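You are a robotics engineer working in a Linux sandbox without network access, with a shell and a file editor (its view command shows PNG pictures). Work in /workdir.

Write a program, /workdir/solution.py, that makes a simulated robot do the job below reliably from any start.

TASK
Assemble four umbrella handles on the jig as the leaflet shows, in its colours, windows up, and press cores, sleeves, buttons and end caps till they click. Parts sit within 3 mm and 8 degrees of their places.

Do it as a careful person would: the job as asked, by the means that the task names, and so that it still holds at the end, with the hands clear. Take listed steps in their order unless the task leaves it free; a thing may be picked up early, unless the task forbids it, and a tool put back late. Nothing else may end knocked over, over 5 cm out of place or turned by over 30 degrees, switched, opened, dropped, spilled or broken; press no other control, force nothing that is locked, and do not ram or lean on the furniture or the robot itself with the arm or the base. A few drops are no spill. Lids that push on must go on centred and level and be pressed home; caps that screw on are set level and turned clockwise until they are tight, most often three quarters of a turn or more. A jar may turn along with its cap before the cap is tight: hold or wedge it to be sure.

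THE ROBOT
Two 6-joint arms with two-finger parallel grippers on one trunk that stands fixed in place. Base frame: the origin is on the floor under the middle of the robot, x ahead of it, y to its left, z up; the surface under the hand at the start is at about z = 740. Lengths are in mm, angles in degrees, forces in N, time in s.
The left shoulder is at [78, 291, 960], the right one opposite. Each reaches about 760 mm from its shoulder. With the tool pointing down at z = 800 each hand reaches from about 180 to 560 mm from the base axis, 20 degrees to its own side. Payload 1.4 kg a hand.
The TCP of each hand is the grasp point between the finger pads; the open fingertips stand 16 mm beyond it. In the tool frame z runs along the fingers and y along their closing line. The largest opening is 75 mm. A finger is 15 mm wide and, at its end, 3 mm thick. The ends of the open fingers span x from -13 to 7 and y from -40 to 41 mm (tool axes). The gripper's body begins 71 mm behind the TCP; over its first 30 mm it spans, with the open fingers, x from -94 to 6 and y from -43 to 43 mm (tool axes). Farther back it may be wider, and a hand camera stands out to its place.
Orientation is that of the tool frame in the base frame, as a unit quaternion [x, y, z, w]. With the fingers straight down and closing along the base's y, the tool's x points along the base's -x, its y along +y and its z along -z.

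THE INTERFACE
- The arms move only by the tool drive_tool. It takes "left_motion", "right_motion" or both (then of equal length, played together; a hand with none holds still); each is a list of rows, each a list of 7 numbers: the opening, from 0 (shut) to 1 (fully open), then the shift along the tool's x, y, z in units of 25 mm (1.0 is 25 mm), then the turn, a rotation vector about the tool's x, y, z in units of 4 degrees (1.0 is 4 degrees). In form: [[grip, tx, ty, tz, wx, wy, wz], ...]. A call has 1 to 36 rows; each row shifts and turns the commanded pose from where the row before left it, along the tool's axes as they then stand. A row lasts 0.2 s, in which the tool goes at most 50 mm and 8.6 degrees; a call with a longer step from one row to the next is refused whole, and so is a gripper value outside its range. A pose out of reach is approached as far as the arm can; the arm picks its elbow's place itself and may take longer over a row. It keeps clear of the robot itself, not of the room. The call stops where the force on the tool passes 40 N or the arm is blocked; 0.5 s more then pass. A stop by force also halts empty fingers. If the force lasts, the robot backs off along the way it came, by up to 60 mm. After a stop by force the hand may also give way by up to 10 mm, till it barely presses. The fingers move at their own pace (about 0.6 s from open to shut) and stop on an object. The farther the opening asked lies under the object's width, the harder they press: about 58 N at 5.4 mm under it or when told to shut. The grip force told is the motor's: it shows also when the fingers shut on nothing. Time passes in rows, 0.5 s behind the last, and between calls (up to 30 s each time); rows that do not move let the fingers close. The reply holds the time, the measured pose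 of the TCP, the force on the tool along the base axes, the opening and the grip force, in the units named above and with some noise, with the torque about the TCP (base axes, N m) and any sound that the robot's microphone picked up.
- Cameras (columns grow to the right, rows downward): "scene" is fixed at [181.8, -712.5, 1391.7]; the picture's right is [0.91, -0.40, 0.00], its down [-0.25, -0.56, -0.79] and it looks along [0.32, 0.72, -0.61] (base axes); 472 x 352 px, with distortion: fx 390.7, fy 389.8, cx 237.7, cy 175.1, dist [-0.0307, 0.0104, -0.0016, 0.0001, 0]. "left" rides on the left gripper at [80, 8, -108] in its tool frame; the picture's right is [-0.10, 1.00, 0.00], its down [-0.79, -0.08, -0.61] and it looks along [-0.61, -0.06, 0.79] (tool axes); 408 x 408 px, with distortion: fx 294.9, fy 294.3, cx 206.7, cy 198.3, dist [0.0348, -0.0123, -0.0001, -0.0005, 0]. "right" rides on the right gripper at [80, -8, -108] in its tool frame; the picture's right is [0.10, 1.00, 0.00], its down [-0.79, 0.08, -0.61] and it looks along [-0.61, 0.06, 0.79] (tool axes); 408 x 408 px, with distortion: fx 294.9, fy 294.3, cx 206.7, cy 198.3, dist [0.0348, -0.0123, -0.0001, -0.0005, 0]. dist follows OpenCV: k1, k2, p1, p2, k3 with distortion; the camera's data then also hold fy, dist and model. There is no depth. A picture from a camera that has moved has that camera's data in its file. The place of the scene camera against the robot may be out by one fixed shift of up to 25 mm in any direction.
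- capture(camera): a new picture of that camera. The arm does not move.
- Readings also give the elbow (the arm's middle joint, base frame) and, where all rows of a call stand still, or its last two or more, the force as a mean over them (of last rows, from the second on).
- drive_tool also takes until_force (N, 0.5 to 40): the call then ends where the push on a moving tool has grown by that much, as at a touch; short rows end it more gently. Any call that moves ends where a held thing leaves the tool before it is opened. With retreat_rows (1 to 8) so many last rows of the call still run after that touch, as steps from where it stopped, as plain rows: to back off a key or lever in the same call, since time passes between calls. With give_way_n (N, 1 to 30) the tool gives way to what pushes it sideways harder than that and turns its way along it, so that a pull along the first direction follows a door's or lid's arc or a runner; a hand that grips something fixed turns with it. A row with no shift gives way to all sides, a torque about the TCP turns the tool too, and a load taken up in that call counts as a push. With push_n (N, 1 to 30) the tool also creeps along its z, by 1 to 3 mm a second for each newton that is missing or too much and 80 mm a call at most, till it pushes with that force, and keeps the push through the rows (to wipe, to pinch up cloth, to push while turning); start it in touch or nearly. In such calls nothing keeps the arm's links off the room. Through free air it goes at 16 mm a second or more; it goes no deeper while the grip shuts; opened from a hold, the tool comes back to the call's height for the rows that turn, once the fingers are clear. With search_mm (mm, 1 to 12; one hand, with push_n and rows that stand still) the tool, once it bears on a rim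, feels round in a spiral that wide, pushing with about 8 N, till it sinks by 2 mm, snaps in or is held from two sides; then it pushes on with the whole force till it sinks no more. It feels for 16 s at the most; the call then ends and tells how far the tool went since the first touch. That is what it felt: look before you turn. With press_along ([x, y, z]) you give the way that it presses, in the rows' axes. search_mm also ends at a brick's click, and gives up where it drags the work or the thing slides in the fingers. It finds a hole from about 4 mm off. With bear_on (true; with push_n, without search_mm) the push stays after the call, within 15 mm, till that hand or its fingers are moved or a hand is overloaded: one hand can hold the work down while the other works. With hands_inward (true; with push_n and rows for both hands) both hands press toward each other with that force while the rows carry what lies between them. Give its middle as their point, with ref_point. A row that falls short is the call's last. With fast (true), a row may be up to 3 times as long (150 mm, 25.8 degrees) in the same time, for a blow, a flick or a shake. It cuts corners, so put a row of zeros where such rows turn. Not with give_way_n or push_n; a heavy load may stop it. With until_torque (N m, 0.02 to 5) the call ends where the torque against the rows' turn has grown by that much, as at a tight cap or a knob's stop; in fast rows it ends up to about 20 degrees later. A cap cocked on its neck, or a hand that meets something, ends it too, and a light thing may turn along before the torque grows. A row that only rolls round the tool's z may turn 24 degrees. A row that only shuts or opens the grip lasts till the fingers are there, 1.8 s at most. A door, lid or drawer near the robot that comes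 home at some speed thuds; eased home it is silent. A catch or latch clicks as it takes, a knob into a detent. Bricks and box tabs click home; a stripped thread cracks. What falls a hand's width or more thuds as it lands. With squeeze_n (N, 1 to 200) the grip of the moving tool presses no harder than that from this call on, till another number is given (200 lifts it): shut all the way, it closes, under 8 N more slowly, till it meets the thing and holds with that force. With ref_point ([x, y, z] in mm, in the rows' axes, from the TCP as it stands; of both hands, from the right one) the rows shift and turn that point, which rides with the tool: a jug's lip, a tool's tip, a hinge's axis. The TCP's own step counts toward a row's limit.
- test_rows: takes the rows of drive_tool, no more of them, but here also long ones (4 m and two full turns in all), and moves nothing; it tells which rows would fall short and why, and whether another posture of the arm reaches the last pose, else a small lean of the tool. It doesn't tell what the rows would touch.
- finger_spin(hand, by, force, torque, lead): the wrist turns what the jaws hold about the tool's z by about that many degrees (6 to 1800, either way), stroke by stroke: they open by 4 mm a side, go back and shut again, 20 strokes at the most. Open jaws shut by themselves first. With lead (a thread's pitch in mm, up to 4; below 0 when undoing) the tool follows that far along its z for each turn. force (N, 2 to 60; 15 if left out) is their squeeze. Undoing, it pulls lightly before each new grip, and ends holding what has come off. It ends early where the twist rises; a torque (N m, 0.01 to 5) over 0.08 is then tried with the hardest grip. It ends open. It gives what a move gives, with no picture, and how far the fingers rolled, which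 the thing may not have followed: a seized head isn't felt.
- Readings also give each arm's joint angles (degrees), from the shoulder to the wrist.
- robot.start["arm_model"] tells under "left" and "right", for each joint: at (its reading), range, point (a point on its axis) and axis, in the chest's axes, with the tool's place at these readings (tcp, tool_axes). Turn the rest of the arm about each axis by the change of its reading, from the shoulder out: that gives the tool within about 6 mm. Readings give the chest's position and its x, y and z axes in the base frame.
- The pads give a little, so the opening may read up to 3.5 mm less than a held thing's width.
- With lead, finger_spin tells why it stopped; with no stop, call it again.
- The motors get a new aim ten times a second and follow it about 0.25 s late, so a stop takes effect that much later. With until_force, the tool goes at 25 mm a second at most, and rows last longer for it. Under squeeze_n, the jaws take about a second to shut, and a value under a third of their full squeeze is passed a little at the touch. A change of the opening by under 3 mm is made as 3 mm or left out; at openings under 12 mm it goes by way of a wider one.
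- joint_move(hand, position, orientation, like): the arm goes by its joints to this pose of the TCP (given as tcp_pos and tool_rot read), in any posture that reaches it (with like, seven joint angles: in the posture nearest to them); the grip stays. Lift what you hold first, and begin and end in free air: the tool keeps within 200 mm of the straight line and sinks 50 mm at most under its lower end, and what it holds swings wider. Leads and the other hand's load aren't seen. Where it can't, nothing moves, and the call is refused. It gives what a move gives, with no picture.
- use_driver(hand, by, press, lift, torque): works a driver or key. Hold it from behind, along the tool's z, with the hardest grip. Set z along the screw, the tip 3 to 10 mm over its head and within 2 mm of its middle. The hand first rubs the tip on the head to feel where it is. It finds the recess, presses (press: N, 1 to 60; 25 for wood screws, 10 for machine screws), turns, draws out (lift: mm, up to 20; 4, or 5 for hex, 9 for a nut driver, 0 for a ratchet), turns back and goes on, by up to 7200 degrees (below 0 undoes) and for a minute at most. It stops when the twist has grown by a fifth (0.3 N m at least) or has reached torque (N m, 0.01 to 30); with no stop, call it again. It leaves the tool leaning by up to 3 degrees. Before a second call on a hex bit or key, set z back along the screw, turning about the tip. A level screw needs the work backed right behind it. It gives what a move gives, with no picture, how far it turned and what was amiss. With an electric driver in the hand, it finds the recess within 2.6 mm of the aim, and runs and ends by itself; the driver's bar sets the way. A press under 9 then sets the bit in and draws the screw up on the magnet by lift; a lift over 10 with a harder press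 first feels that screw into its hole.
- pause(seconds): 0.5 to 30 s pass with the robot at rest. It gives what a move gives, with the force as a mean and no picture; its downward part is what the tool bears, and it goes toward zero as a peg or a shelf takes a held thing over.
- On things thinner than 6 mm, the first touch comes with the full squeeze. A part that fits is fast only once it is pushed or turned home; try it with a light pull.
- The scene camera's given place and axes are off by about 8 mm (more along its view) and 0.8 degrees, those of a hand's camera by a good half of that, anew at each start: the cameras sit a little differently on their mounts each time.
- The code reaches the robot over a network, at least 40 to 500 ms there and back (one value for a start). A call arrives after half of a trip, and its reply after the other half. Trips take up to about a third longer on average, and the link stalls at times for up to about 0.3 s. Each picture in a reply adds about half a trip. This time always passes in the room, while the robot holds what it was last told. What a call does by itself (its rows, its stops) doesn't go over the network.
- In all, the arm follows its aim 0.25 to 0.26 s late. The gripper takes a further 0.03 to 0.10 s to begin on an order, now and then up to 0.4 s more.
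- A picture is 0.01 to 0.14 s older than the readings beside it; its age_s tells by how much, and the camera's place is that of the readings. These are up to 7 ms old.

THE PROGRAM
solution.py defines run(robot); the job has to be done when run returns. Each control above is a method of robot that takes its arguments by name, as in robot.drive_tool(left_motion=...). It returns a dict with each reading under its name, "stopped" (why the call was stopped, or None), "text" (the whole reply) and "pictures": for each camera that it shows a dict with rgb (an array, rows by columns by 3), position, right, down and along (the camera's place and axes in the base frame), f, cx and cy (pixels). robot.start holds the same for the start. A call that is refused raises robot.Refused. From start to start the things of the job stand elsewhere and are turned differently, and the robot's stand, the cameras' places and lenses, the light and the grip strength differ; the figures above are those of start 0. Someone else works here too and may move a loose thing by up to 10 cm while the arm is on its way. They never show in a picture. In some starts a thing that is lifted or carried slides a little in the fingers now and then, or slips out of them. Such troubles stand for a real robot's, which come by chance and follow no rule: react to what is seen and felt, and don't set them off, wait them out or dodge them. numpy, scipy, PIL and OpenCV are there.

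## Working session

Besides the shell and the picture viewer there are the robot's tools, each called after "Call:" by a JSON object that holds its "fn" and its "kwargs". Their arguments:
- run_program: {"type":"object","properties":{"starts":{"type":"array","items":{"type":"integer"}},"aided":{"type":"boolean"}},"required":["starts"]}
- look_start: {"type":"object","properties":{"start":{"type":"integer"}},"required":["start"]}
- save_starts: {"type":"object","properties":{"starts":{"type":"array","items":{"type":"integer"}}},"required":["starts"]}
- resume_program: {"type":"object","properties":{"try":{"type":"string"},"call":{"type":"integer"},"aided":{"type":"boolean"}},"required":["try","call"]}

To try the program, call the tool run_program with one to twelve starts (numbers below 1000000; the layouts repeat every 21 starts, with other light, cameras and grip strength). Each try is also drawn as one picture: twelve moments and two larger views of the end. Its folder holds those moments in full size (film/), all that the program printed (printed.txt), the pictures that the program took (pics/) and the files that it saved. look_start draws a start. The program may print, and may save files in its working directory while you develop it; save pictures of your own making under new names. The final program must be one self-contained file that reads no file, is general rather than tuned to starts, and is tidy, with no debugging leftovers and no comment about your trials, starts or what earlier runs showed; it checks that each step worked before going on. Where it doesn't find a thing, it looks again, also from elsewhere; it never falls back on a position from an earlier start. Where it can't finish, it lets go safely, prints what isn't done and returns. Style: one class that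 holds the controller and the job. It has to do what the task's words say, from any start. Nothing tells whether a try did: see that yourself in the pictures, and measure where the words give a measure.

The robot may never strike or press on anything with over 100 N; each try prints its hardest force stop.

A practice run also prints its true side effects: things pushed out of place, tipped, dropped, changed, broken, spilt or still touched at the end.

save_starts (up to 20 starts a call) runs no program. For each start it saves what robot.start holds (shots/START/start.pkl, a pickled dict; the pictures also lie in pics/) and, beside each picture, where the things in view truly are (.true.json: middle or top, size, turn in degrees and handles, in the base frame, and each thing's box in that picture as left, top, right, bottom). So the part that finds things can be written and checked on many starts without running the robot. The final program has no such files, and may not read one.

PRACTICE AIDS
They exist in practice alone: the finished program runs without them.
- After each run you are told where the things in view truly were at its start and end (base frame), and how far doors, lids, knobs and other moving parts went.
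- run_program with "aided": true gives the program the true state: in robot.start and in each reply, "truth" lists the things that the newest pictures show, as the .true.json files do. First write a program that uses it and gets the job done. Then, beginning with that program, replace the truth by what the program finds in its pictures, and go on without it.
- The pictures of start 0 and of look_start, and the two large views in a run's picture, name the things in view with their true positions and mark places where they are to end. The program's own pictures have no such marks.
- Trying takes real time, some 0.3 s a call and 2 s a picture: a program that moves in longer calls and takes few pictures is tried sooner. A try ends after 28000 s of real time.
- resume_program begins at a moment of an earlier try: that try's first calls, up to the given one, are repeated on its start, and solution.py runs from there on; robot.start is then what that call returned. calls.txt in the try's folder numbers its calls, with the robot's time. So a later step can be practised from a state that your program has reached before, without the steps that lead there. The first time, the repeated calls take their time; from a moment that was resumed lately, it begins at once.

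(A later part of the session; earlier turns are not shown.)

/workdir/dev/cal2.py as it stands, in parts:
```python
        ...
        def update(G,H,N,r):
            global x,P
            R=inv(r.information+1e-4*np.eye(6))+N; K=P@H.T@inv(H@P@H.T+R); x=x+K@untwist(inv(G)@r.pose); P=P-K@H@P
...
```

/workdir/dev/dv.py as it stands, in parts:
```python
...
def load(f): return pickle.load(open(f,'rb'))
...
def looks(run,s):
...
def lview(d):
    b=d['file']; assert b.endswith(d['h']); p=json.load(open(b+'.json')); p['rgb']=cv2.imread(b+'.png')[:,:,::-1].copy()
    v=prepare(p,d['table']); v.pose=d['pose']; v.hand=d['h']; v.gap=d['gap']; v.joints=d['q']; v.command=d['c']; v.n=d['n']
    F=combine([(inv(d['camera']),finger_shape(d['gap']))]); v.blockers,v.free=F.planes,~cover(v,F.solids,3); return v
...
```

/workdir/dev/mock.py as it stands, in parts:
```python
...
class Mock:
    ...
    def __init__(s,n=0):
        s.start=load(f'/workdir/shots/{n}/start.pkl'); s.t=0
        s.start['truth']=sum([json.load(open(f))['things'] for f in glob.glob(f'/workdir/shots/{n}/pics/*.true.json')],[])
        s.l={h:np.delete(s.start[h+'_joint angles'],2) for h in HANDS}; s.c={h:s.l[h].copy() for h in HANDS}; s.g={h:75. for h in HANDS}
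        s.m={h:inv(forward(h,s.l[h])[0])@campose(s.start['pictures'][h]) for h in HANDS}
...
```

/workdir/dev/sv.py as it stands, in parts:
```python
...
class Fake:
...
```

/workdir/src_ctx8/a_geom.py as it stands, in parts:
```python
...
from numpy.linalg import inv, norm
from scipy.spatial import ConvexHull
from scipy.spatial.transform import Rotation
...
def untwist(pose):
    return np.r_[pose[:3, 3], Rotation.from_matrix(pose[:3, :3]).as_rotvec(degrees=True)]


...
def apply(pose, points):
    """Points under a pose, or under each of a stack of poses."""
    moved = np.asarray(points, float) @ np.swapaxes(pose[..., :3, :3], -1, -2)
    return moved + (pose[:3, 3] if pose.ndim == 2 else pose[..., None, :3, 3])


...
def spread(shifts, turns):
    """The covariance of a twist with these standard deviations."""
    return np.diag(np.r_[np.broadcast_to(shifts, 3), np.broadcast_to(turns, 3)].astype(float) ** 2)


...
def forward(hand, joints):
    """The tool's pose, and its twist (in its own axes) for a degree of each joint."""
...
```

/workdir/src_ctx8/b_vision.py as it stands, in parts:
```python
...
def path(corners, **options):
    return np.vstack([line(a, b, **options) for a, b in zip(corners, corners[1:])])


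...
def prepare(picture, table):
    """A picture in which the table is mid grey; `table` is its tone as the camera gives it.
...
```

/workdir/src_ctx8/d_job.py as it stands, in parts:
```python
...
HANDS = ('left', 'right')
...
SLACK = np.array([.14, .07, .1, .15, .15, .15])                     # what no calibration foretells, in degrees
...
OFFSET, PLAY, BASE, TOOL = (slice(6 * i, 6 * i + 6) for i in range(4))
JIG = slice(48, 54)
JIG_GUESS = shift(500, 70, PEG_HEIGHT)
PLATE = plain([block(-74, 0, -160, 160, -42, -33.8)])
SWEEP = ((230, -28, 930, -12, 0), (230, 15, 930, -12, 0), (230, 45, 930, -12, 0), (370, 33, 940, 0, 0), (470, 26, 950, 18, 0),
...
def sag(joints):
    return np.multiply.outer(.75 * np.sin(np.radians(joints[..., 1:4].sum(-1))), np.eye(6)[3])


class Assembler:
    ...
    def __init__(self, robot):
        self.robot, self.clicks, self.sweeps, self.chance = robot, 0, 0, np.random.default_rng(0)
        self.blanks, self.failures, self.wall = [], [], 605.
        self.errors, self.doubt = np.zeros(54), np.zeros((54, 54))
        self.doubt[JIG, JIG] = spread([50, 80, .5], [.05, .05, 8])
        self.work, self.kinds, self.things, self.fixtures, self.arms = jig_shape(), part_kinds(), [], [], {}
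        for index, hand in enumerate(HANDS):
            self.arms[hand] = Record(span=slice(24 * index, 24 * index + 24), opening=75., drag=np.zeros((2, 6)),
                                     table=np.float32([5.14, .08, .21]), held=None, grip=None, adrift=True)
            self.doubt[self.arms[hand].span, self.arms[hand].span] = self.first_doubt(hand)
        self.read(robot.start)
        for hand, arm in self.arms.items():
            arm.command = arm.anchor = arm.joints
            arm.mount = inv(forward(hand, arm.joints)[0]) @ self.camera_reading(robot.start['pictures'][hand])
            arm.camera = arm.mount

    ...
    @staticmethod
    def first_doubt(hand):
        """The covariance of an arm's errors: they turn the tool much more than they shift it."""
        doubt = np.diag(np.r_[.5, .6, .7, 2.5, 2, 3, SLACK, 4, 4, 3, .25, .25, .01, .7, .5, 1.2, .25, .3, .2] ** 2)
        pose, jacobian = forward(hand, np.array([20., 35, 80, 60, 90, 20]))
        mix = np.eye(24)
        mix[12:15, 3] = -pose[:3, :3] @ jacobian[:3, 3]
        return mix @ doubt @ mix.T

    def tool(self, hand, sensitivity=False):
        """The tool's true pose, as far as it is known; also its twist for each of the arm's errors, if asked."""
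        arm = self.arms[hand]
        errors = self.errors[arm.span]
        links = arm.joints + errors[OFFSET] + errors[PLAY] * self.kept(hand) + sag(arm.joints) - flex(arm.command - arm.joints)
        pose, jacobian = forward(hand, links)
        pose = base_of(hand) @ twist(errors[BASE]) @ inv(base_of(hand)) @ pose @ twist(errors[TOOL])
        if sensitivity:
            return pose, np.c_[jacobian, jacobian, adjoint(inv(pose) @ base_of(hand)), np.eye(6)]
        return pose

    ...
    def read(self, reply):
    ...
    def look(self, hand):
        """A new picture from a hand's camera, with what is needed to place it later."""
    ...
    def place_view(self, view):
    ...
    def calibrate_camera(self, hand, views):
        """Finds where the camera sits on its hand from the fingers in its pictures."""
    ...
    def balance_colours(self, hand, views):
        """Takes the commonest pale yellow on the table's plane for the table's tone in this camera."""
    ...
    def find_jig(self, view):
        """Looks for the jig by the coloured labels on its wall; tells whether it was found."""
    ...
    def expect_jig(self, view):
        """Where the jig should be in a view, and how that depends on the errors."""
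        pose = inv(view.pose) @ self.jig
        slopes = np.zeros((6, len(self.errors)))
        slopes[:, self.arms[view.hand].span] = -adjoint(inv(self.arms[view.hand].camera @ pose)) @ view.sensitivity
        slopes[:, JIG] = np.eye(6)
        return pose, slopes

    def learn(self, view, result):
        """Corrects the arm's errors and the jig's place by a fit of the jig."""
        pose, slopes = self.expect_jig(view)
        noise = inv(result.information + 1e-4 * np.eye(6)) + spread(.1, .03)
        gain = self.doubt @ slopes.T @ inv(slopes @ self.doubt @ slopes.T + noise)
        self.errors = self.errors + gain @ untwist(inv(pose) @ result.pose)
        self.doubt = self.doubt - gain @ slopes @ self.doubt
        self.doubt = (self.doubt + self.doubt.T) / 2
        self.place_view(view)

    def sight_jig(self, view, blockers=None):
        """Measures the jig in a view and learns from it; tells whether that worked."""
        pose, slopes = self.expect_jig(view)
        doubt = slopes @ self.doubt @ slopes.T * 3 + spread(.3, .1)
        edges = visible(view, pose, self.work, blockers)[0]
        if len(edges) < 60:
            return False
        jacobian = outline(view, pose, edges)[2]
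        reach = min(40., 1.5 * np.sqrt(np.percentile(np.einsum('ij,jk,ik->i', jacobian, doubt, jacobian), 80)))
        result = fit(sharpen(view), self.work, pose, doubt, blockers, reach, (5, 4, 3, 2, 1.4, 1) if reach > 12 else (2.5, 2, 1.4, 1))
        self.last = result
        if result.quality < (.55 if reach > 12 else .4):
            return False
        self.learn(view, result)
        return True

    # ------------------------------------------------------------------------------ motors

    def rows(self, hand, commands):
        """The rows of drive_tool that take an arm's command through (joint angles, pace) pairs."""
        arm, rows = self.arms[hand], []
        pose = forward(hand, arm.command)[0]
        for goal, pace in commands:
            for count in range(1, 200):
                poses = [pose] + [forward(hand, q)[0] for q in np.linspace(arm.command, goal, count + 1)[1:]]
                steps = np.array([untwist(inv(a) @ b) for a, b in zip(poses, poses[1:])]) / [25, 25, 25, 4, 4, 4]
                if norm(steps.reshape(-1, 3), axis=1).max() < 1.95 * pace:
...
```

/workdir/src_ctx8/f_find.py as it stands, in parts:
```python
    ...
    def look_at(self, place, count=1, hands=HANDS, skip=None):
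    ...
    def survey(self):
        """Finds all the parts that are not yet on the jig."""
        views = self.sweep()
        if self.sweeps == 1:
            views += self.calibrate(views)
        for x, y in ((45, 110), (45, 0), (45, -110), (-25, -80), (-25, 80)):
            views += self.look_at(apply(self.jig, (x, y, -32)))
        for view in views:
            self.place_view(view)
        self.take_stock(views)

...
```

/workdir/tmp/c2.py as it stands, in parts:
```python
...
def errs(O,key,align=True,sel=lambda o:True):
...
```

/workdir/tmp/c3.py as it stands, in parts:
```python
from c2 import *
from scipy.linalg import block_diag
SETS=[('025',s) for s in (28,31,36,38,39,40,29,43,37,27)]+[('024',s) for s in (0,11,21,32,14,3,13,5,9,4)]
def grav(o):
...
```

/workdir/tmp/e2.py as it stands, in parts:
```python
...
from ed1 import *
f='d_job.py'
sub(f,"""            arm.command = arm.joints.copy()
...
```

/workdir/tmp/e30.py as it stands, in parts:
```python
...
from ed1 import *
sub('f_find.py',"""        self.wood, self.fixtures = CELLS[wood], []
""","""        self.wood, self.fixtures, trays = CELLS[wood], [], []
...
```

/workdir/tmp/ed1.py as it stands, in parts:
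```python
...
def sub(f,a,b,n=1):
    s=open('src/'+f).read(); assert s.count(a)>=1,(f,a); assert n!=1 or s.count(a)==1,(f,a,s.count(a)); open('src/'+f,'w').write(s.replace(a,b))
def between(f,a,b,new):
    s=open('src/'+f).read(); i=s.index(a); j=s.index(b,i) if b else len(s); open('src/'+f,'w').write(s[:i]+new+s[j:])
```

```bash
cd /workdir && ls tmp/*.py | tr '\n' ' '; for f in c1 c5 c6 c7; do echo "--- $f"; cat tmp/$f.py; done; cat tmp/v1.py | head -30; cat dev/dv.py
```

```text
tmp/a1.py tmp/a10.py tmp/a11.py tmp/a12.py tmp/a13.py tmp/a14.py tmp/a15.py tmp/a16.py tmp/a2.py tmp/a3.py tmp/a4.py tmp/a5.py tmp/a6.py tmp/a7.py tmp/a8.py tmp/a9.py tmp/b1.py tmp/b2.py tmp/c1.py tmp/c2.py tmp/c3.py tmp/c4.py tmp/c5.py tmp/c6.py tmp/c7.py tmp/col.py tmp/d1.py tmp/d2.py tmp/e1.py tmp/e2.py tmp/e3.py tmp/e30.py tmp/ed1.py tmp/ed2.py tmp/ed3.py tmp/ed4.py tmp/f1.py tmp/f10.py tmp/f2.py tmp/f3.py tmp/f4.py tmp/f5.py tmp/f6.py tmp/f7.py tmp/f8.py tmp/f9.py tmp/i1.py tmp/j1.py tmp/m1.py tmp/m2.py tmp/m3.py tmp/p0.py tmp/p1.py tmp/p2.py tmp/p3.py tmp/p4.py tmp/p5.py tmp/p6.py tmp/r1.py tmp/s1.py tmp/s2.py tmp/s3.py tmp/s4.py tmp/s4b.py tmp/s5.py tmp/t.py tmp/v1.py tmp/v2.py tmp/v3.py tmp/v4.py tmp/v5.py tmp/v6.py tmp/v7.py tmp/v8.py --- c1
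# dataset: fits of jig and things in all looks, with truth
from v1 import *
run=sys.argv[1]
for s in map(int,sys.argv[2:]):
    L=looks(run,s); R=L[0]['dir']; S=sorted(int(f[-8:-4]) for f in glob.glob(R+'/state_*.pkl')); out=[]; A=state(run,s,S[0]); cur=S[0]
    sv=load(sorted(glob.glob(R+'/survey_*'))[0]); last={}
    for d in L: last.setdefault(d['n'],[]).append(d)
    for n,D in last.items():
        d=D[-1]
        if n>1100: break
        k=max([m for m in S if m<n],default=S[0])
        if k!=cur: A=state(run,s,k); cur=k
        a=A.arms[d['h']]; early=n<S[0]
        if early:
            d=dict(d,camera=a.camera,table=a.table); a.joints=a.anchor=d['q']; a.command=d['c']; E=A.errors.copy(); A.errors[a.span][PLAY]=0; d['pose']=A.tool(d['h'])@a.camera; d['jig']=A.jig; A.errors=E
        elif d['held'] and d['tag']!='jig': continue
        if d['held'] and out and out[-1]['held'] and n-out[-1]['n']<12: continue
        v=lview(d); sh=sharpen(v); M=[]; blk=A.kinds[d['held']].shape.planes@inv(inv(d['camera'])@d['grip']) if d['held'] else None
        G=inv(v.pose)@d['jig']
        if len(visible(v,G,A.work,blk)[0])>120:
            r=fit(sh,A.work,G,upright_doubt(d['jig'],(8,8,8),(1.5,1.5,1.5)),blk,reach=6 if d['held'] else 22,widths=(5,4,3,2,1.4,1,1))
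            if r.quality>.55: M.append(dict(name='jig',rel=r.pose,info=r.information,q=r.quality))
        for th in A.loose():
            if d['held'] or th.score<.7: continue
            loc=[e for e in D if e['tag']=='loc' and e['kind']==th.kind.name and norm((e['thing']-th.pose)[:3,3])<25]
            G=inv(v.pose)@(loc[0]['thing'] if loc else th.pose)
            if not(in_sight(v,apply(v.pose,G[:3,3]))[1] and norm(G[:3,3])<330 and len(visible(v,G,th.kind.shape)[0])>40): continue
            T=[t for t in d['truth'] if t['name'].endswith(th.kind.name) and th.colour in t['name']+'sprung black white']; T=sorted(T,key=lambda t:norm(t['centre']-th.pose[:3,3]))
            if not T or norm(T[0]['centre']-th.pose[:3,3])>30: continue
            r=fit(sharpen(v,*th.kind.contrast),th.kind.shape,G,upright_doubt(th.pose,(8,8,8),(2,2,3)),reach=4 if loc else 20)
            if r.quality>.55: M.append(dict(name=th.kind.name,rel=r.pose,info=r.information,q=r.quality,true=np.array(T[0]['centre'],float),est=th.pose.copy()))
        if M: out.append(dict(n=n,h=d['h'],q=d['q'],c=d['c'],pose=d['pose'],jig=d['jig'],held=d['held'],early=early,M=M))
    pickle.dump(out,open(f'tmp/cal{run}_{s}.pkl','wb')); print(s,len(out),sum(len(o['M']) for o in out),sum(o['early'] for o in out),flush=True)
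--- c5
from c3 import *
import io,contextlib
with contextlib.redirect_stdout(io.StringIO()):
    import c4
    mu,C=c4.em(c4.base+['s1','g1','g2','s3'])
keep,sg=c4.keep,c4.sg
def prior(kind,A):
    out=[]
    for h in HANDS:
        m=np.zeros(28); K=block_diag(A.first_doubt(h),1e-6*np.eye(4))
        if kind!='old':
            s=sg if h=='left' else np.ones(22); m[keep]=mu*s; K[np.ix_(keep,keep)]=(C*1.3+np.diag(np.r_[.1,.1,.1,.2,.2,.2,.7,.7,.7,.05,.05,.01,.2,.1,.3,.05,.05,.05,.05,.05,.05,.05])**2)*np.outer(s,s)
        out.append((m,K))
    return np.r_[out[0][0],out[1][0],np.zeros(6)],block_diag(out[0][1],out[1][1],spread([50,80,.5],[.05,.05,8]))
def run_(A,O,x0,K,marks,jigs=99):
    n=28; E=[o for o in O if o['early']]; keys=sorted({tuple(m['true']) for o in E for m in o['M'] if m['name']!='jig'}) if marks else []
    x0=np.r_[x0,np.zeros(3*len(keys))]; P0=inv(block_diag(K,*[np.diag([900.,900,2])]*len(keys))); x=x0.copy(); jig0=shift(*[round((v-o)/50)*50+o for v,o in zip(A.jig[:2,3],(23.6,20))],781.8)
    for it in range(5):
        H=P0.copy(); g=P0@(x0-x); cnt=[0,0]
        for o in E:
            k=HANDS.index(o['h']); M=[m for m in o['M'] if (m['name']=='jig' and o['n']>40) or (marks and m['name']!='jig')]
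            if not M: continue
            M=[m if m['name']=='jig' else dict(m,i=keys.index(tuple(m['true']))) for m in M]; M=[m if m['name']=='jig' else dict(m,true=m['true']+x[62+3*m['i']:][:3]) for m in M]
            P,S=model(A,o,x[k*n:k*n+n],grav); r,J,Cn=rows(dict(M=M),P,S,jig0@twist(x[56:62]))
            Cn=Cn+J[:,PLAY]@np.diag(SLACK**2)@J[:,PLAY].T; F=np.zeros((len(r),len(x))); F[:,k*n:k*n+n]=J[:,:n]; F[:,k*n:k*n+n][:,PLAY]=0; F[:,56:62]=J[:,n:]; i=0
            for m in M:
                if m['name']!='jig': F[i:i+3,62+3*m['i']:65+3*m['i']]=P[:3,:3].T
                i+=6 if m['name']=='jig' else 3
            W=inv(Cn); c=r@W@r/len(r); w=1/(1+c/4) if it>1 else 1; H+=w*F.T@W@F; g+=w*F.T@W@r
        x+=np.linalg.solve(H,g)
    return x
def score(A,O,x,ref):
    E,T=[],[]
    for o in O:
        if o['early']: continue
        k=HANDS.index(o['h']); P=model(A,o,x[28*k:28*k+28],grav)[0]; Q=model(A,o,ref[28*k:28*k+28],grav)[0]; p=apply(inv(A.arms[o['h']].camera),(0,0,30)); E.append(apply(P,p)); T.append(apply(Q,p))
    E,T=np.array(E),np.array(T); a,b=E[:,:2]-E[:,:2].mean(0),T[:,:2]-T[:,:2].mean(0); ang=np.degrees(np.arctan2((a[:,0]*b[:,1]-a[:,1]*b[:,0]).sum(),(a*b).sum()))
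    g=norm((T-E)[:,:2].mean(0)); E=apply(turn('z',ang),E); E[:,:2]+=(T-E)[:,:2].mean(0); D=E-T
    return np.r_[np.percentile(norm(D[:,:2],axis=1),[50,97]),np.percentile(abs(D[:,2]),[50,97]),abs(ang),g]
if __name__=='__main__':
    R={}
    for (run,s),d in zip(SETS,c4.D):
        O=load(f'tmp/cal{run}_{s}.pkl'); A=first(run,s)
        for kind in ('old','new'):
            for marks in (0,1): R.setdefault((kind,marks),[]).append(score(A,O,run_(A,O,*prior(kind,A),marks),d[1]))
    for k,v in R.items(): print(k,'mean',np.mean(v,0),'max',np.max(v,0))
    X=np.array([d[1] for d in c4.D]); print('left/right corr',[(c4.names[i],round(np.corrcoef(X[:,j],X[:,28+j])[0,1],2)) for i,j in enumerate(keep)])
--- c6
from c3 import *
import c2
def grav2(o):
    s=np.sin(np.radians(np.cumsum(o['q'][1:4]))); E=np.zeros((6,6)); E[1,:3]=s; E[2,3:5]=s[1:]; E[3,5]=s[2]; return E
if __name__=='__main__':
    out=[]
    for run,s in SETS:
        O=load(f'tmp/cal{run}_{s}.pkl'); A=first(run,s)
        x,chi,jig=solve(A,O,grav2,[1,1,1,1,1,.5]); jig0=jig@inv(twist(x[-6:])); out.append((s,x,*info(A,O,x,jig0,grav2,30)))
    pickle.dump(out,open('tmp/em2.pkl','wb'))
--- c7
from c3 import *
from scipy.optimize import minimize
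D=load('tmp/em2.pkl'); keep=np.r_[0:6,12:30]; n=24
sg=np.ones(n); sg[[7,9,11,13,15,17]]=-1; idx=np.r_[keep,30+keep,60:66]; T=np.diag(np.r_[sg,np.ones(n+6)])
HG=[(T@H[np.ix_(idx,idx)]@T,T@g[idx]) for s,x,H,g in D]
def like(C,use):
    P=inv(block_diag(C,C,spread([.2,.2,.3],.05))); Z=np.vstack([np.eye(n),np.eye(n),np.zeros((6,n))])[:,use]; j=np.r_[np.zeros(2*n),.5,0,-.5,0,0,0]; a=0;b=0;ll=0
    for H,g in HG:
        S=inv(H+P); W=P-P@S@P; u=P@S@g; a=a+Z.T@W@Z; b=b+Z.T@(u-W@j); ll+=.5*(g@S@g+2*u@j-j@W@j+np.linalg.slogdet(S)[1]+np.linalg.slogdet(P)[1])
    m=np.linalg.solve(a,b); mu=np.zeros(n); mu[use]=m
    return ll+.5*b@m,mu
def cov(p):
    sd=np.r_[np.exp(p[:11]),.01,np.exp(p[11:17]),np.full(6,1e-3)]; M=np.eye(n); pose,jac=forward('right',np.array([p[17]*10,p[18]*10,p[19]*10,p[20]*10,90,0])); M[6:9,:6]=-pose[:3,:3]@jac[:3]
    return M@np.diag(sd**2)@M.T
p=np.r_[np.log([.4,.3,.6,2.7,1.3,2.2,1,1,1,.14,.25,.25,.2,.5,.08,.08,.15]),0,3.5,8,6]
use=[1,2,6,8,10,14,16,18,19,20,21,22,23]
r=minimize(lambda p:-like(cov(p),use)[0],p,method='L-BFGS-B',options=dict(maxiter=60,eps=1e-3)); p=r.x
print(np.exp(p[:17]),p[17:]*10); print(like(cov(p),use))
for u in ([1,2,6,8,10,14,16,18,19,21,23],[1,2,6,8,10,14,16,18,21],[1,2,6,8,10,14,16,18],[1,2,6,8,10,14,18,19,21],[2,10,14,18,19,21],[1,2,8,10,14,18,19,21]): print(u,*like(cov(p),u))
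import sys;sys.path.insert(0,'/workdir/dev')
from dv import *
def view(f):
    d=load(f); v=prepare(d['pic'],d['table']); v.pose=d['pose']; v.blockers=finger_shape(d['gap']).planes@d['camera']; return d,v
if __name__=='__main__':
    out,s,cols,size=sys.argv[1],float(sys.argv[2]),int(sys.argv[3]),int(sys.argv[4]); ims=[]
    for pat in sys.argv[5:]:
        for f in sorted(glob.glob(pat)):
            d,v=view(f); c=project(v.lens,apply(inv(d['camera']),(0,0,12)))
            ims.append(label(draw(v,[],s,crop=c,size=size),f.split('/')[1][4:]+' '+f.split('/')[-1][4:-4]))
    cv2.imwrite(out,grid(ims,cols))
import os; os.environ["OPENBLAS_NUM_THREADS"]="1"
import sys,pickle,glob,inspect,time
from prog import *
cv2.setNumThreads(1)
np.set_printoptions(precision=2,suppress=True,linewidth=200)
def load(f): return pickle.load(open(f,'rb'))
def campose(p): return frame(Rotation.from_matrix(np.c_[p['right'],p['down'],p['along']]).as_matrix(),p['position'])
NOM={'right':twist([80.37,-8.28,-107.76,-30.58,-27.75,81.13]),'left':twist([78.79,7.66,-107.94,-28.45,-31.37,91.8])}
def draw(v,items,s=2,gamma=True,crop=None,size=None):
    im=v.lens['rgb'][:,:,::-1]
    if gamma: im=(255*(im/255.)**.6).astype(np.uint8)
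    im=cv2.resize(np.ascontiguousarray(im),None,fx=s,fy=s,interpolation=cv2.INTER_CUBIC)
    for it in items:
        T,m=it[:2]; col=it[2] if len(it)>2 else (0,255,0)
        e=visible(v,T,m,it[3] if len(it)>3 else None)[0]
        for u in project(v.lens,apply(T,e[:,:3])): cv2.circle(im,tuple(np.round(((u+.5)*s-.5)*16).astype(int)),11,col,-1,cv2.LINE_AA,4)
    if size:
        c=project(v.lens,items[0][0][:3,3]) if crop is None else np.array(crop)
        im=cv2.getRectSubPix(im,(size,size),tuple(map(float,c*s)))
    return np.ascontiguousarray(im[::-1,::-1])
def grid(ims,cols):
    H=max(i.shape[0] for i in ims);W=max(i.shape[1] for i in ims);o=np.zeros((H*((len(ims)+cols-1)//cols),W*cols,3),np.uint8)
    for k,i in enumerate(ims): o[k//cols*H:k//cols*H+i.shape[0],k%cols*W:k%cols*W+i.shape[1]]=i
    return o
def label(im,t): cv2.putText(im,t,(3,13),0,.45,(0,0,0),3); cv2.putText(im,t,(3,13),0,.45,(0,255,255),1); return im
def shapefit(items,build,fixed=(),widths=(2,1.5,1,1,1),sd=1.,par=None):
    """items: dict(v,T,T0,cov,[blk]); optimises poses T and the keyword parameters of build"""
    p0={k:v.default for k,v in inspect.signature(build).parameters.items()}; p0.update(par or {}); par=dict(p0); names=[k for k in par if k not in fixed]; N=len(names)
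    for w in widths:
        m=build(**par); ms=[build(**{**par,k:par[k]+1e-3}) for k in names]
        H=np.eye(N)/sd**2; g=np.array([p0[k]-par[k] for k in names])/sd**2; back=[]; allr=[]
        for d in items:
            v,T=d['v'],d['T']; e,ix=visible(v,T,m,d.get('blk'))
            if len(e)<8: continue
            u,n,Jp=outline(v,T,e); r,q=match(v,u,n,w); Js=[]
            for m2 in ms:
                if len(m2.edges)!=len(m.edges): Js.append(0*r); continue
                de=(m2.edges-m.edges)[ix]/1e-3; dirn=(e[:,:3]-m.edges[ix,:3])/np.where(e[:,6:7]==0,1,e[:,6:7])
                Js.append((Jp[:,:3]*(de[:,:3]+dirn*de[:,6:7])).sum(1))
            Js=np.stack(Js,1); ww=e[:,7]*q/(1+(2*r/w)**2)/(.7*w)**2; I=inv(d['cov'])
            A=Jp.T@(Jp*ww[:,None])+I; B=Jp.T@(Js*ww[:,None]); b=Jp.T@(ww*r)+I@untwist(inv(T)@d['T0'])
            H+=Js.T@(Js*ww[:,None])-B.T@inv(A)@B; g+=Js.T@(ww*r)-B.T@inv(A)@b; back.append((d,A,B,b)); allr.append(np.c_[ix,r,q])
            d['Q']=e[:,7]@(q*np.exp(-.5*(r/.8)**2))/e[:,7].sum()
        s=np.linalg.solve(H,g)
        for k,x in zip(names,s): par[k]+=x
        for d,A,B,b in back: d['T']=d['T']@twist(np.linalg.solve(A,b-B@s))
    print(', '.join('%s=%.2f'%(k,par[k]) for k in par)); print('  sd',np.sqrt(np.diag(inv(H)))); print('  Q',np.percentile([d.get('Q',0) for d in items],[0,10,50,90]))
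    return par,np.vstack(allr)
import json
def looks(run,s):
    L=[]
    with open(glob.glob(f'/workdir/runs/{run}_start{s}')[0]+'/looks.pkl','rb') as f:
        while True:
            try: L.append(pickle.load(f)); L[-1]['dir']=f'/workdir/runs/{run}_start{s}'
            except EOFError: break
    P=sorted([f[:-4] for f in glob.glob(L[0]['dir']+'/pics/*.png') if '/000_' not in f],key=lambda f:int(f.split('/')[-1].split('_')[0])); N=sorted({d['n'] for d in L}); P=P[len(P)-len(N):]
    M=dict(zip(N,P))
    for d in L: d['file']=M[d['n']]
    return L
def lview(d):
    b=d['file']; assert b.endswith(d['h']); p=json.load(open(b+'.json')); p['rgb']=cv2.imread(b+'.png')[:,:,::-1].copy()
    v=prepare(p,d['table']); v.pose=d['pose']; v.hand=d['h']; v.gap=d['gap']; v.joints=d['q']; v.command=d['c']; v.n=d['n']
    F=combine([(inv(d['camera']),finger_shape(d['gap']))]); v.blockers,v.free=F.planes,~cover(v,F.solids,3); return v
def state(run,s,n):
    A=Assembler.__new__(Assembler); vars(A).update(load(f'/workdir/runs/{run}_start{s}/state_{n:04d}.pkl')); K=part_kinds()
    for k in K: vars(A.kinds[k]).update(vars(K[k]))
    return A
```

```bash
cd /workdir && cat > tmp/ed5.py <<'EOF'
import sys; sys.path.insert(0,'tmp'); from ed1 import *
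sub('d_job.py',"""    return np.multiply.outer(.75 * np.sin(np.radians(joints[..., 1:4].sum(-1))), np.eye(6)[3])
""","""    \"\"\"How far the weight of the arm bends its shoulder and wrist beyond what the motors read.\"\"\"
    return np.sin(np.radians(np.cumsum(joints * (0, 1, 1, 1, 0, 0), -1))) * (0, .48, 0, .75, 0, 0)
""")
sub('d_job.py',"""JIG = slice(48, 54)
""","""JIG = slice(48, 54)
USUAL_ERRORS = np.r_[0, .3, .3, 0, 0, 0, np.zeros(6), 2.8, 0, -.7, 0, -.53, 0, 0, 0, -2, 0, -.1, 0]
""")
sub('d_job.py',"""        self.errors, self.doubt = np.zeros(54), np.zeros((54, 54))
        self.doubt[JIG, JIG] = spread([50, 80, .5], [.05, .05, 8])
""","""        self.errors, self.doubt = self.first_guess()
        self.sightings = []
""")
sub('d_job.py',"""            self.doubt[self.arms[hand].span, self.arms[hand].span] = self.first_doubt(hand)
""","")
between('d_job.py',"    def first_doubt(hand):","    def tool(self","""    def first_guess():
        \"\"\"The errors of both arms and of the jig's place, and their covariance; an arm's turn the tool more than they shift it.\"\"\"
        sizes = np.r_[.45, .25, .55, 2.8, 1.5, 2.4, SLACK, 1, 1, 1.8, .18, .25, .01, .4, .25, 1.5, .12, .12, .3]
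        doubts = []
        for hand in HANDS:
            pose, jacobian = forward(hand, np.array([0., 35, 86, 59, 90, 0]))
            mix = np.eye(24)
            mix[12:15, OFFSET] = -pose[:3, :3] @ jacobian[:3]
            doubts.append(mix @ np.diag(sizes ** 2) @ mix.T)
        return np.r_[USUAL_ERRORS, USUAL_ERRORS, np.zeros(6)], block_diag(*doubts, spread([50, 80, .5], [.05, .05, 8]))

""")
sub('a_geom.py',"from scipy.spatial import ConvexHull","from scipy.linalg import block_diag\nfrom scipy.spatial import ConvexHull")
between('d_job.py',"    def learn(self, view, result):","    def sight_jig(self","""    def learn(self, view, result):
        \"\"\"Corrects the arm's errors and the jig's place by a fit of the jig; a surprise is put down to the joints' play.\"\"\"
        noise = inv(result.information + 1e-4 * np.eye(6)) + spread(.1, .03)
        if self.sightings is not None:
            self.sightings.append((view, result.pose, noise))
            self.solve_errors()
        else:
            pose, slopes = self.expect_jig(view)
            miss, play = untwist(inv(pose) @ result.pose), np.zeros(len(self.errors))
            play[self.arms[view.hand].span][PLAY] = SLACK ** 2
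            self.doubt += np.diag(play) * np.clip(miss @ inv(slopes @ self.doubt @ slopes.T + noise) @ miss / 12 - 1, 0, 4)
            gain = self.doubt @ slopes.T @ inv(slopes @ self.doubt @ slopes.T + noise)
            self.errors = self.errors + gain @ miss
            self.doubt = self.doubt - gain @ slopes @ self.doubt
            self.doubt = (self.doubt + self.doubt.T) / 2
        self.place_view(view)

    def solve_errors(self):
        \"\"\"Works the errors out anew from all the sightings of the jig so far, with little weight on odd ones.\"\"\"
        usual, doubt = self.first_guess()
        for stage in range(5):
            information = inv(doubt)
            pull = information @ (usual - self.errors)
            for view, seen, noise in self.sightings:
                self.place_view(view)
                pose, slopes = self.expect_jig(view)
                miss, play = untwist(inv(pose) @ seen), slopes[:, self.arms[view.hand].span][:, PLAY]
                weight = inv(noise + play @ np.diag(SLACK ** 2) @ play.T)
                weight /= 1 + (stage > 1) * miss @ weight @ miss / 24
                play[:] = 0
                information = information + slopes.T @ weight @ slopes
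                pull = pull + slopes.T @ weight @ miss
            self.doubt = inv(information)
            self.errors = self.errors + self.doubt @ pull

""")
EOF
python tmp/ed5.py; cat tmp/ed1.py; cat tmp/c2.py tmp/c3.py; cat tmp/r1.py; cat dev/sv.py; grep -c "left the tool" runs/02[3-5]*/out.txt | grep -v ":0"; grep -c SLID runs/02[3-5]*/out.txt | grep -v ":0"
```

```text
import re
def sub(f,a,b,n=1):
    s=open('src/'+f).read(); assert s.count(a)>=1,(f,a); assert n!=1 or s.count(a)==1,(f,a,s.count(a)); open('src/'+f,'w').write(s.replace(a,b))
def between(f,a,b,new):
    s=open('src/'+f).read(); i=s.index(a); j=s.index(b,i) if b else len(s); open('src/'+f,'w').write(s[:i]+new+s[j:])
from v1 import *
def model(A,o,e,extra=None):
    h=o['h']; a=A.arms[h]; q,c=o['q'],o['c']
    links=q+e[OFFSET]+sag(q)-flex(c-q)
    if extra is not None: links=links+extra(o)@e[24:]
    pose,jac=forward(h,links); pose=base_of(h)@twist(e[BASE])@inv(base_of(h))@pose@twist(e[TOOL])
    S=np.c_[jac,jac,adjoint(inv(pose)@base_of(h)),np.eye(6)]
    if extra is not None: S=np.c_[S,jac@extra(o)]
    return pose@a.camera,adjoint(inv(a.camera))@S
def rows(o,P,S,jig):
    r,J,C,lab=[],[],[],[]
    for m in o['M']:
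        if m['name']=='jig':
            G=inv(P)@jig; r.append(untwist(inv(G)@m['rel'])); J.append(np.c_[-adjoint(inv(G))@S,np.eye(6)]); C.append(inv(m['info']+1e-3*np.eye(6))*2+spread(.2,.05))
        else:
            R=m['rel'][:3,:3]; p=apply(inv(P),m['true']); r.append(m['rel'][:3,3]-p)
            J.append(np.c_[-(S[:3]-np.radians(skew(p))@S[3:]),np.zeros((3,6))]); C.append(2*R@inv(m['info']+inv(spread(20,4)))[:3,:3]@R.T+.5*np.eye(3)+np.outer(p,p)*1e-4)
    from scipy.linalg import block_diag
    return np.concatenate(r),np.vstack(J),block_diag(*C)
def solve(A,O,extra=None,sd=(),slack=SLACK):
    from scipy.linalg import block_diag
    n=24+len(sd); x=np.zeros(2*n+6); jig0=shift(*[round((v-o)/50)*50+o for v,o in zip(A.jig[:2,3],(23.6,20))],781.8)
    pri=inv(block_diag(*[block_diag(A.first_doubt(h),np.diag(np.square(sd))) if len(sd) else A.first_doubt(h) for h in HANDS],spread([3,3,.5],[.05,.05,.5])))
    for it in range(6):
        H=pri.copy(); g=-pri@x; chi=[]
        for o in O:
            k=HANDS.index(o['h']); P,S=model(A,o,x[k*n:k*n+n],extra); r,J,C=rows(o,P,S,jig0@twist(x[-6:]))
            C=C+J[:,PLAY]@np.diag(slack**2)@J[:,PLAY].T; F=np.zeros((len(r),len(x))); F[:,k*n:k*n+n]=J[:,:n]; F[:,k*n:k*n+n][:,PLAY]=0; F[:,-6:]=J[:,n:]
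            W=inv(C); c=r@W@r/len(r); chi.append(c); w=1/(1+c/4) if it>1 else 1; H+=w*F.T@W@F; g+=w*F.T@W@r; o['P']=P
        x+=np.linalg.solve(H,g)
    return x,np.array(chi),jig0@twist(x[-6:])
def errs(O,key,align=True,sel=lambda o:True):
    E,T,Hh=[],[],[]
    for o in O:
        for m in o['M']:
            if m['name']!='jig' and sel(o):
                P=o[key]; p=apply(P,m['rel'][:3,3]); d=p-P[:3,3]; E.append(P[:3,3]+d*norm(m['true']-P[:3,3])/norm(d) if 0 else p); T.append(m['true'])
    E,T=np.array(E),np.array(T)
    if align:
        a,b=E[:,:2]-E[:,:2].mean(0),T[:,:2]-T[:,:2].mean(0); ang=np.degrees(np.arctan2((a[:,0]*b[:,1]-a[:,1]*b[:,0]).sum(),(a*b).sum()))
        E=apply(turn('z',ang),E); E[:,:2]+=(T-E)[:,:2].mean(0)
    else: ang=0
    D=E-T; return 'xy %4.1f/%4.1f z %4.1f/%4.1f yaw %4.1f'%(*np.percentile(norm(D[:,:2],axis=1),[50,95]),*np.percentile(abs(D[:,2]),[50,95]),ang)
def first(run,s): return state(run,s,min(int(f[-8:-4]) for f in glob.glob(f'runs/{run}_start{s}/state_*.pkl')))
if __name__=='__main__':
  for s in map(int,sys.argv[1:]):
    O=load(f'tmp/cal025_{s}.pkl'); A=first('025',s); x,chi,jig=solve(A,O)
    print(s,'as run',errs(O,'pose'),'| oracle',errs(O,'P',False),'chi',np.percentile(chi,[50,90]),'off',x[:6],x[24:30])
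from c2 import *
from scipy.linalg import block_diag
SETS=[('025',s) for s in (28,31,36,38,39,40,29,43,37,27)]+[('024',s) for s in (0,11,21,32,14,3,13,5,9,4)]
def grav(o):
    h=o['h']; q=o['q']; pose,jac=forward(h,q); lev=-np.degrees(pose[2,:3]@jac[:3]); E=np.zeros((6,4))
    E[1,0]=(lev[1]-400)/400; E[2,1]=(lev[2]-250)/400; E[1,2]=np.sin(np.radians(q[1])); E[3,3]=np.sin(np.radians(q[1:4].sum())); return E
def info(A,O,x,jig0,extra,n):
    H=np.zeros((len(x),)*2); g=np.zeros(len(x)); tot=0
    for o in O:
        k=HANDS.index(o['h']); P,S=model(A,o,x[k*n:k*n+n],extra); r,J,C=rows(o,P,S,jig0@twist(x[-6:]))
        C=C+J[:,PLAY]@np.diag(SLACK**2)@J[:,PLAY].T; F=np.zeros((len(r),len(x))); F[:,k*n:k*n+n]=J[:,:n]; F[:,k*n:k*n+n][:,PLAY]=0; F[:,-6:]=J[:,n:]
        W=inv(C); c=r@W@r/len(r); w=1/(1+c/4); H+=w*F.T@W@F; g+=w*F.T@W@(r+F@x)
    return H,g
if __name__=='__main__':
    out=[]
    for run,s in SETS:
        O=load(f'tmp/cal{run}_{s}.pkl'); A=first(run,s)
        for a in A.arms.values(): a.anchor=a.joints
        x,chi,jig=solve(A,O,grav,[1,1,1,.5]); jig0=jig@inv(twist(x[-6:])); out.append((s,x,*info(A,O,x,jig0,grav,28)))
    pickle.dump(out,open('tmp/em.pkl','wb'))
    keep=np.r_[0:6,12:28]
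    for k in (0,1):
        X=np.array([o[1][28*k:28*k+28][keep] for o in out]); print(HANDS[k],'mean',X.mean(0)); print('   sd',X.std(0))
    print('jig',np.mean([o[1][-6:] for o in out],0),np.std([o[1][-6:] for o in out],0))
# roll of mounted cores: scan of mark quality over roll, in views of the catch step
from v1 import *
K=part_kinds(); C=K['core']
def scan(v,T,blk=None,R=np.arange(-30,31,2.)):
    sh=sharpen(v); out=[]
    for r in R:
        P=T@turn('x',r); out.append(fit(sh,C.shape.mark,P,spread(.3,.2),blk,widths=(1,1)).support)
    return R,np.array(out)
for s in map(int,sys.argv[2:]):
    L=looks(sys.argv[1],s); res={}
    for d in L:
        if d['tag']=='jig' and d['held']=='catch':
            v=lview(d); J=inv(d['pose'])@d['jig']; G=inv(d['camera'])@d['grip']; p=apply(inv(J),G[:3,3]); slot=np.argmin(np.abs(PEGS-p[1]))
            if p[2]<33 or len(res.get(slot,[]))>2: continue
            T=J@shift(y=PEGS[slot])@shift(*C.seat); T=fit(sharpen(v),C.shape,T,spread(1.5,[.1,1,1]),K['catch'].shape.planes@inv(G),reach=8).pose
            R,q=scan(v,T,K['catch'].shape.planes@inv(G)); res.setdefault(slot,[]).append('%d(%.0f/%.0f)'%(R[q.argmax()],q.max(),np.median(q)))
    print(s,{int(k):' '.join(v) for k,v in res.items()})
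import sys;sys.path.insert(0,'/workdir/dev')
from dv import *
import json
SETS={0:'020',1:'020',3:'020',5:'020',8:'020',10:'020',11:'020',13:'020',14:'020',2:'021',4:'021',6:'021',16:'021',18:'021',7:'011',9:'011',12:'011',15:'011',17:'011',19:'011'}
class Fake:
    def __init__(s,start): s.start=start
    def capture(s,camera): return dict(pictures={camera:s.d['pic']})
def truth(s,D=()):
    T=[]
    for t in sum([json.load(open(f))['things'] for f in glob.glob(f'/workdir/shots/{s%21}/pics/*.true.json')],[])+sum([d['truth'] or [] for d in D],[]):
        if not any(t['name']==o['name'] and norm(np.subtract(t['centre'],o['centre']))<5 for o in T): T.append(t)
    return T
def survey(s,run=None,cls=None):
    run=run or SETS[s]; R=f'/workdir/runs/{run}_start{s}/'
    D=[dict(load(f),f=f) for f in sorted(glob.glob(R+'cap*')) if 'survey' in f or 'jig' in f]
    A=(cls or Assembler)(Fake(load(R+'start.pkl')))
    if run=='011':
        e,dd,cams=load('/workdir/dev/est011.pkl')[s]
        for h in HANDS: A.arms[h].table=cams[h]
    else:
        st=load(R+'state_setup.pkl'); e,dd=st['errors'],st['doubt']
        for h in HANDS: A.arms[h].camera=st['arms'][h].camera; A.arms[h].table=st['arms'][h].table
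    A.errors,A.doubt=e,dd; V=[]
    for d in D:
        A.robot.d=d; a=A.arms[d['h']]; a.command=d['c']; a.gap=d['gap']; v=A.look(d['h']); v.f=d['f']; V.append(v)
    if run=='011':
        for h in HANDS: A.calibrate_camera(h,[v for v in V if v.hand==h][:6]); A.balance_colours(h,[v for v in V if v.hand==h])
    return A,V,truth(s,D)
def mosaic(A,V,x0=170,x1=780,y0=-620,y1=680,step=2.,z=745):
    X,Y=np.meshgrid(np.arange(x1,x0,-step),np.arange(y1,y0,-step),indexing='ij'); G=np.stack([X,Y,0*X+z],-1)
    out=np.zeros(X.shape+(3,)); best=np.zeros(X.shape)
    for v in V:
        P=apply(inv(v.pose),G); u=project(v.lens,P); hand=cover(v,[apply(inv(A.arms[v.hand].camera),q) for q in finger_shape(v.gap).solids],3)
        ok=(P[...,2]>50)&(u>0).all(-1)&(u<407).all(-1)&(sample(hand.astype(np.uint8),u,0)==0)&(norm(P[...,:2],axis=-1)<1.1*P[...,2])
        w=ok*(v.pose[2,3]-z)/norm(P,axis=-1)**2; m=w>best; best[m]=w[m]; out[m]=sample(v.rgb,u)[m]
    return np.ascontiguousarray(np.clip(out[...,::-1]*1.15,0,255).astype(np.uint8))
def stock(s):
    A=Assembler.__new__(Assembler); vars(A).update(load(f'/workdir/tmp/stock{s}.pkl')); K=part_kinds()
    for k in K: vars(A.kinds[k]).update(vars(K[k]))
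    return A
runs/025_start28/out.txt:1
runs/025_start40/out.txt:2
runs/024_start0/out.txt:3
runs/024_start14/out.txt:2
runs/025_start27/out.txt:4
runs/025_start28/out.txt:4
runs/025_start29/out.txt:1
runs/025_start31/out.txt:2
runs/025_start37/out.txt:2
runs/025_start38/out.txt:1
runs/025_start40/out.txt:2
runs/025_start43/out.txt:2
```

```bash
cd /workdir && cat > tmp/ed6.py <<'EOF'
import sys; sys.path.insert(0,'tmp'); from ed1 import *
sub('f_find.py',"""            views += self.look_at(apply(self.jig, (x, y, -32)))
        for view in views:
""","""            for view in self.look_at(apply(self.jig, (x, y, -32))):
                self.sight_jig(view)
                views.append(view)
        self.sightings = None
        for view in views:
""")
sub('f_find.py',"        if self.sweeps == 1:\n","        if self.sightings is not None:\n")
EOF
python tmp/ed6.py; python build.py; cat > tmp/c8.py <<'EOF'
# replay of the calibration with the new code
from v1 import *
from sv import Fake
import c2
def replay(run,s,cls=Assembler):
    L=looks(run,s); R=L[0]['dir']; calls=load(sorted(glob.glob(R+'/survey_*'))[0])['calls']; A=cls(Fake(load(R+'/start.pkl'))); V=[]; D={}
    for d in L: D.setdefault(d['n'],d)
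    for n in calls:
        d=D[n]; a=A.arms[d['h']]; A.robot.d=dict(pic=lview(d).lens); a.command=d['c']; a.gap=d['gap']; v=A.look(d['h']); v.n=n; v.truth=d['truth']; V.append(v)
    for h in HANDS:
        own=[v for v in V[:22] if v.hand==h]; A.calibrate_camera(h,own[:7]); A.balance_colours(h,own)
    cnt={h:0 for h in HANDS}; res=''
    for v in V[22:]:
        vars(v).update(vars(prepare(v.lens,A.arms[v.hand].table))); A.place_view(v)
        r=A.sight_jig(v) if cnt[v.hand] else A.find_jig(v); cnt[v.hand]+=r; res+=v.hand[0].upper() if r else v.hand[0]
    A.sightings=None
    for v in V: A.place_view(v)
    return A,V,res
if __name__=='__main__':
  run=sys.argv[1]
  for s in map(int,sys.argv[2:]):
    t=time.time(); A,V,res=replay(run,s); O=load(f'tmp/cal{run}_{s}.pkl')
    for o in O:
        a=A.arms[o['h']]; a.joints=a.anchor=o['q']; a.command=o['c']; o['N']=A.tool(o['h'])@a.camera
    print(s,res,'old',c2.errs(O,'pose'),'| new',c2.errs(O,'N'),'raw',c2.errs(O,'N',False),'%.0fs'%(time.time()-t),flush=True)
EOF
(python tmp/c8.py 025 28 31 36 38 39 40 29 43 37 27 > tmp/o1.txt 2>&1 &  python tmp/c8.py 024 0 11 21 32 14 3 13 5 9 4 > tmp/o2.txt 2>&1; wait); cat tmp/o1.txt tmp/o2.txt
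```

```text
28 LLLLLLRRRRRRLLLLL old xy  3.2/ 8.2 z  2.0/ 6.4 yaw -0.7 | new xy  2.0/ 5.7 z  1.5/ 6.7 yaw -0.2 raw xy  2.4/ 6.9 z  1.5/ 6.7 yaw  0.0 7s
31 LLLLLLRRRRRRLLRLL old xy  2.5/ 6.0 z  2.4/ 6.4 yaw  0.2 | new xy  1.7/ 4.9 z  1.5/ 5.8 yaw  0.1 raw xy  1.9/ 5.3 z  1.5/ 5.8 yaw  0.0 5s
36 LLLLRRRRRRLLLLL old xy  3.9/ 8.1 z  1.9/ 5.7 yaw  2.2 | new xy  1.5/ 3.3 z  1.4/ 4.7 yaw  0.0 raw xy  1.5/ 3.4 z  1.4/ 4.7 yaw  0.0 4s
38 LLLLRRRRRRLLRLL old xy  4.3/10.3 z  2.3/ 7.0 yaw  2.1 | new xy  1.6/ 5.1 z  1.0/ 5.3 yaw  0.0 raw xy  1.9/ 5.0 z  1.0/ 5.3 yaw  0.0 5s
39 LLLLLLRRRRRRLLRLL old xy  5.1/10.2 z  2.6/ 7.6 yaw  0.9 | new xy  2.7/ 5.4 z  1.4/ 5.8 yaw -0.1 raw xy  3.0/ 5.2 z  1.4/ 5.8 yaw  0.0 5s
40 LLLLRRRRRRLLLRL old xy  5.1/11.6 z  3.2/ 8.2 yaw -0.8 | new xy  1.9/ 5.9 z  1.6/ 4.8 yaw  0.0 raw xy  2.0/ 5.8 z  1.6/ 4.8 yaw  0.0 4s
29 LLLLLLRRRRRRLLRRL old xy  3.5/ 7.5 z  2.4/ 7.9 yaw  0.8 | new xy  1.5/ 4.2 z  1.9/ 6.4 yaw -0.0 raw xy  1.6/ 4.2 z  1.9/ 6.4 yaw  0.0 5s
43 LLLLLLRRRRRRLLRLL old xy  3.3/ 8.4 z  1.6/ 6.0 yaw  0.8 | new xy  1.5/ 5.9 z  1.3/ 5.6 yaw -0.0 raw xy  1.9/ 5.4 z  1.3/ 5.6 yaw  0.0 7s
37 LLLLRRRRRRLLRRL old xy  4.0/ 7.4 z  2.1/ 5.8 yaw  0.2 | new xy  1.5/ 5.4 z  1.9/ 6.1 yaw  0.0 raw xy  1.7/ 5.6 z  1.9/ 6.1 yaw  0.0 5s
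27 LLLLLLRRRRRRLLRLL old xy  3.0/ 7.1 z  2.5/ 7.0 yaw  0.3 | new xy  1.9/ 4.8 z  1.7/ 6.2 yaw  0.0 raw xy  2.0/ 5.1 z  1.7/ 6.2 yaw  0.0 6s
0 LLLLRRRRRRLLRLL old xy  3.5/ 6.8 z  1.5/ 5.6 yaw -0.2 | new xy  1.5/ 4.4 z  1.0/ 5.4 yaw  0.1 raw xy  1.5/ 4.5 z  1.0/ 5.4 yaw  0.0 5s
11 LLLLLLRRRRRRLLRRL old xy  3.4/ 7.4 z  1.6/ 5.3 yaw  0.8 | new xy  1.2/ 3.3 z  1.2/ 4.0 yaw -0.0 raw xy  1.4/ 3.5 z  1.2/ 4.0 yaw  0.0 5s
21 LLLLRRRRRRLLRRL old xy  3.2/ 7.0 z  2.0/ 6.1 yaw -0.2 | new xy  1.3/ 4.4 z  1.5/ 5.0 yaw  0.1 raw xy  1.5/ 4.6 z  1.5/ 5.0 yaw  0.0 4s
32 lLLLLLRRRRLLRRL old xy  3.2/ 6.4 z  2.4/ 7.1 yaw  0.4 | new xy  1.4/ 4.2 z  1.3/ 5.4 yaw  0.0 raw xy  1.4/ 4.5 z  1.3/ 5.4 yaw  0.0 5s
14 LLLLLLRRRRRRLLLRL old xy  4.3/ 9.2 z  2.2/ 6.4 yaw -0.4 | new xy  1.6/ 4.2 z  1.1/ 5.5 yaw  0.0 raw xy  1.7/ 4.5 z  1.1/ 5.5 yaw  0.0 5s
3 LLLLRRRRRRLRRRL old xy  4.4/ 8.2 z  3.0/ 7.1 yaw -0.1 | new xy  1.9/ 5.7 z  1.7/ 6.6 yaw -0.1 raw xy  1.8/ 6.3 z  1.7/ 6.6 yaw  0.0 5s
13 LLLLLLRRRRRRLLRRL old xy  3.0/ 7.7 z  1.6/ 5.5 yaw  0.2 | new xy  1.7/ 4.7 z  1.6/ 5.7 yaw  0.0 raw xy  1.9/ 5.2 z  1.6/ 5.7 yaw  0.0 5s
5 LLLLRRRRRRLLRRL old xy  2.6/ 6.7 z  2.4/ 5.9 yaw  1.5 | new xy  1.3/ 3.5 z  1.7/ 4.8 yaw  0.1 raw xy  1.7/ 3.6 z  1.7/ 4.8 yaw  0.0 4s
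9 LLLLLLRRRRRRLRRRL old xy  4.5/11.8 z  2.5/ 7.3 yaw  1.0 | new xy  1.3/ 4.6 z  1.3/ 7.3 yaw  0.1 raw xy  1.7/ 4.6 z  1.3/ 7.3 yaw  0.0 6s
4 LLLLLLRRRRRRLLRRL old xy  3.1/ 6.3 z  1.6/ 6.6 yaw  0.8 | new xy  1.7/ 5.2 z  1.6/ 5.4 yaw  0.0 raw xy  1.8/ 4.8 z  1.6/ 5.4 yaw  0.0 5s
```

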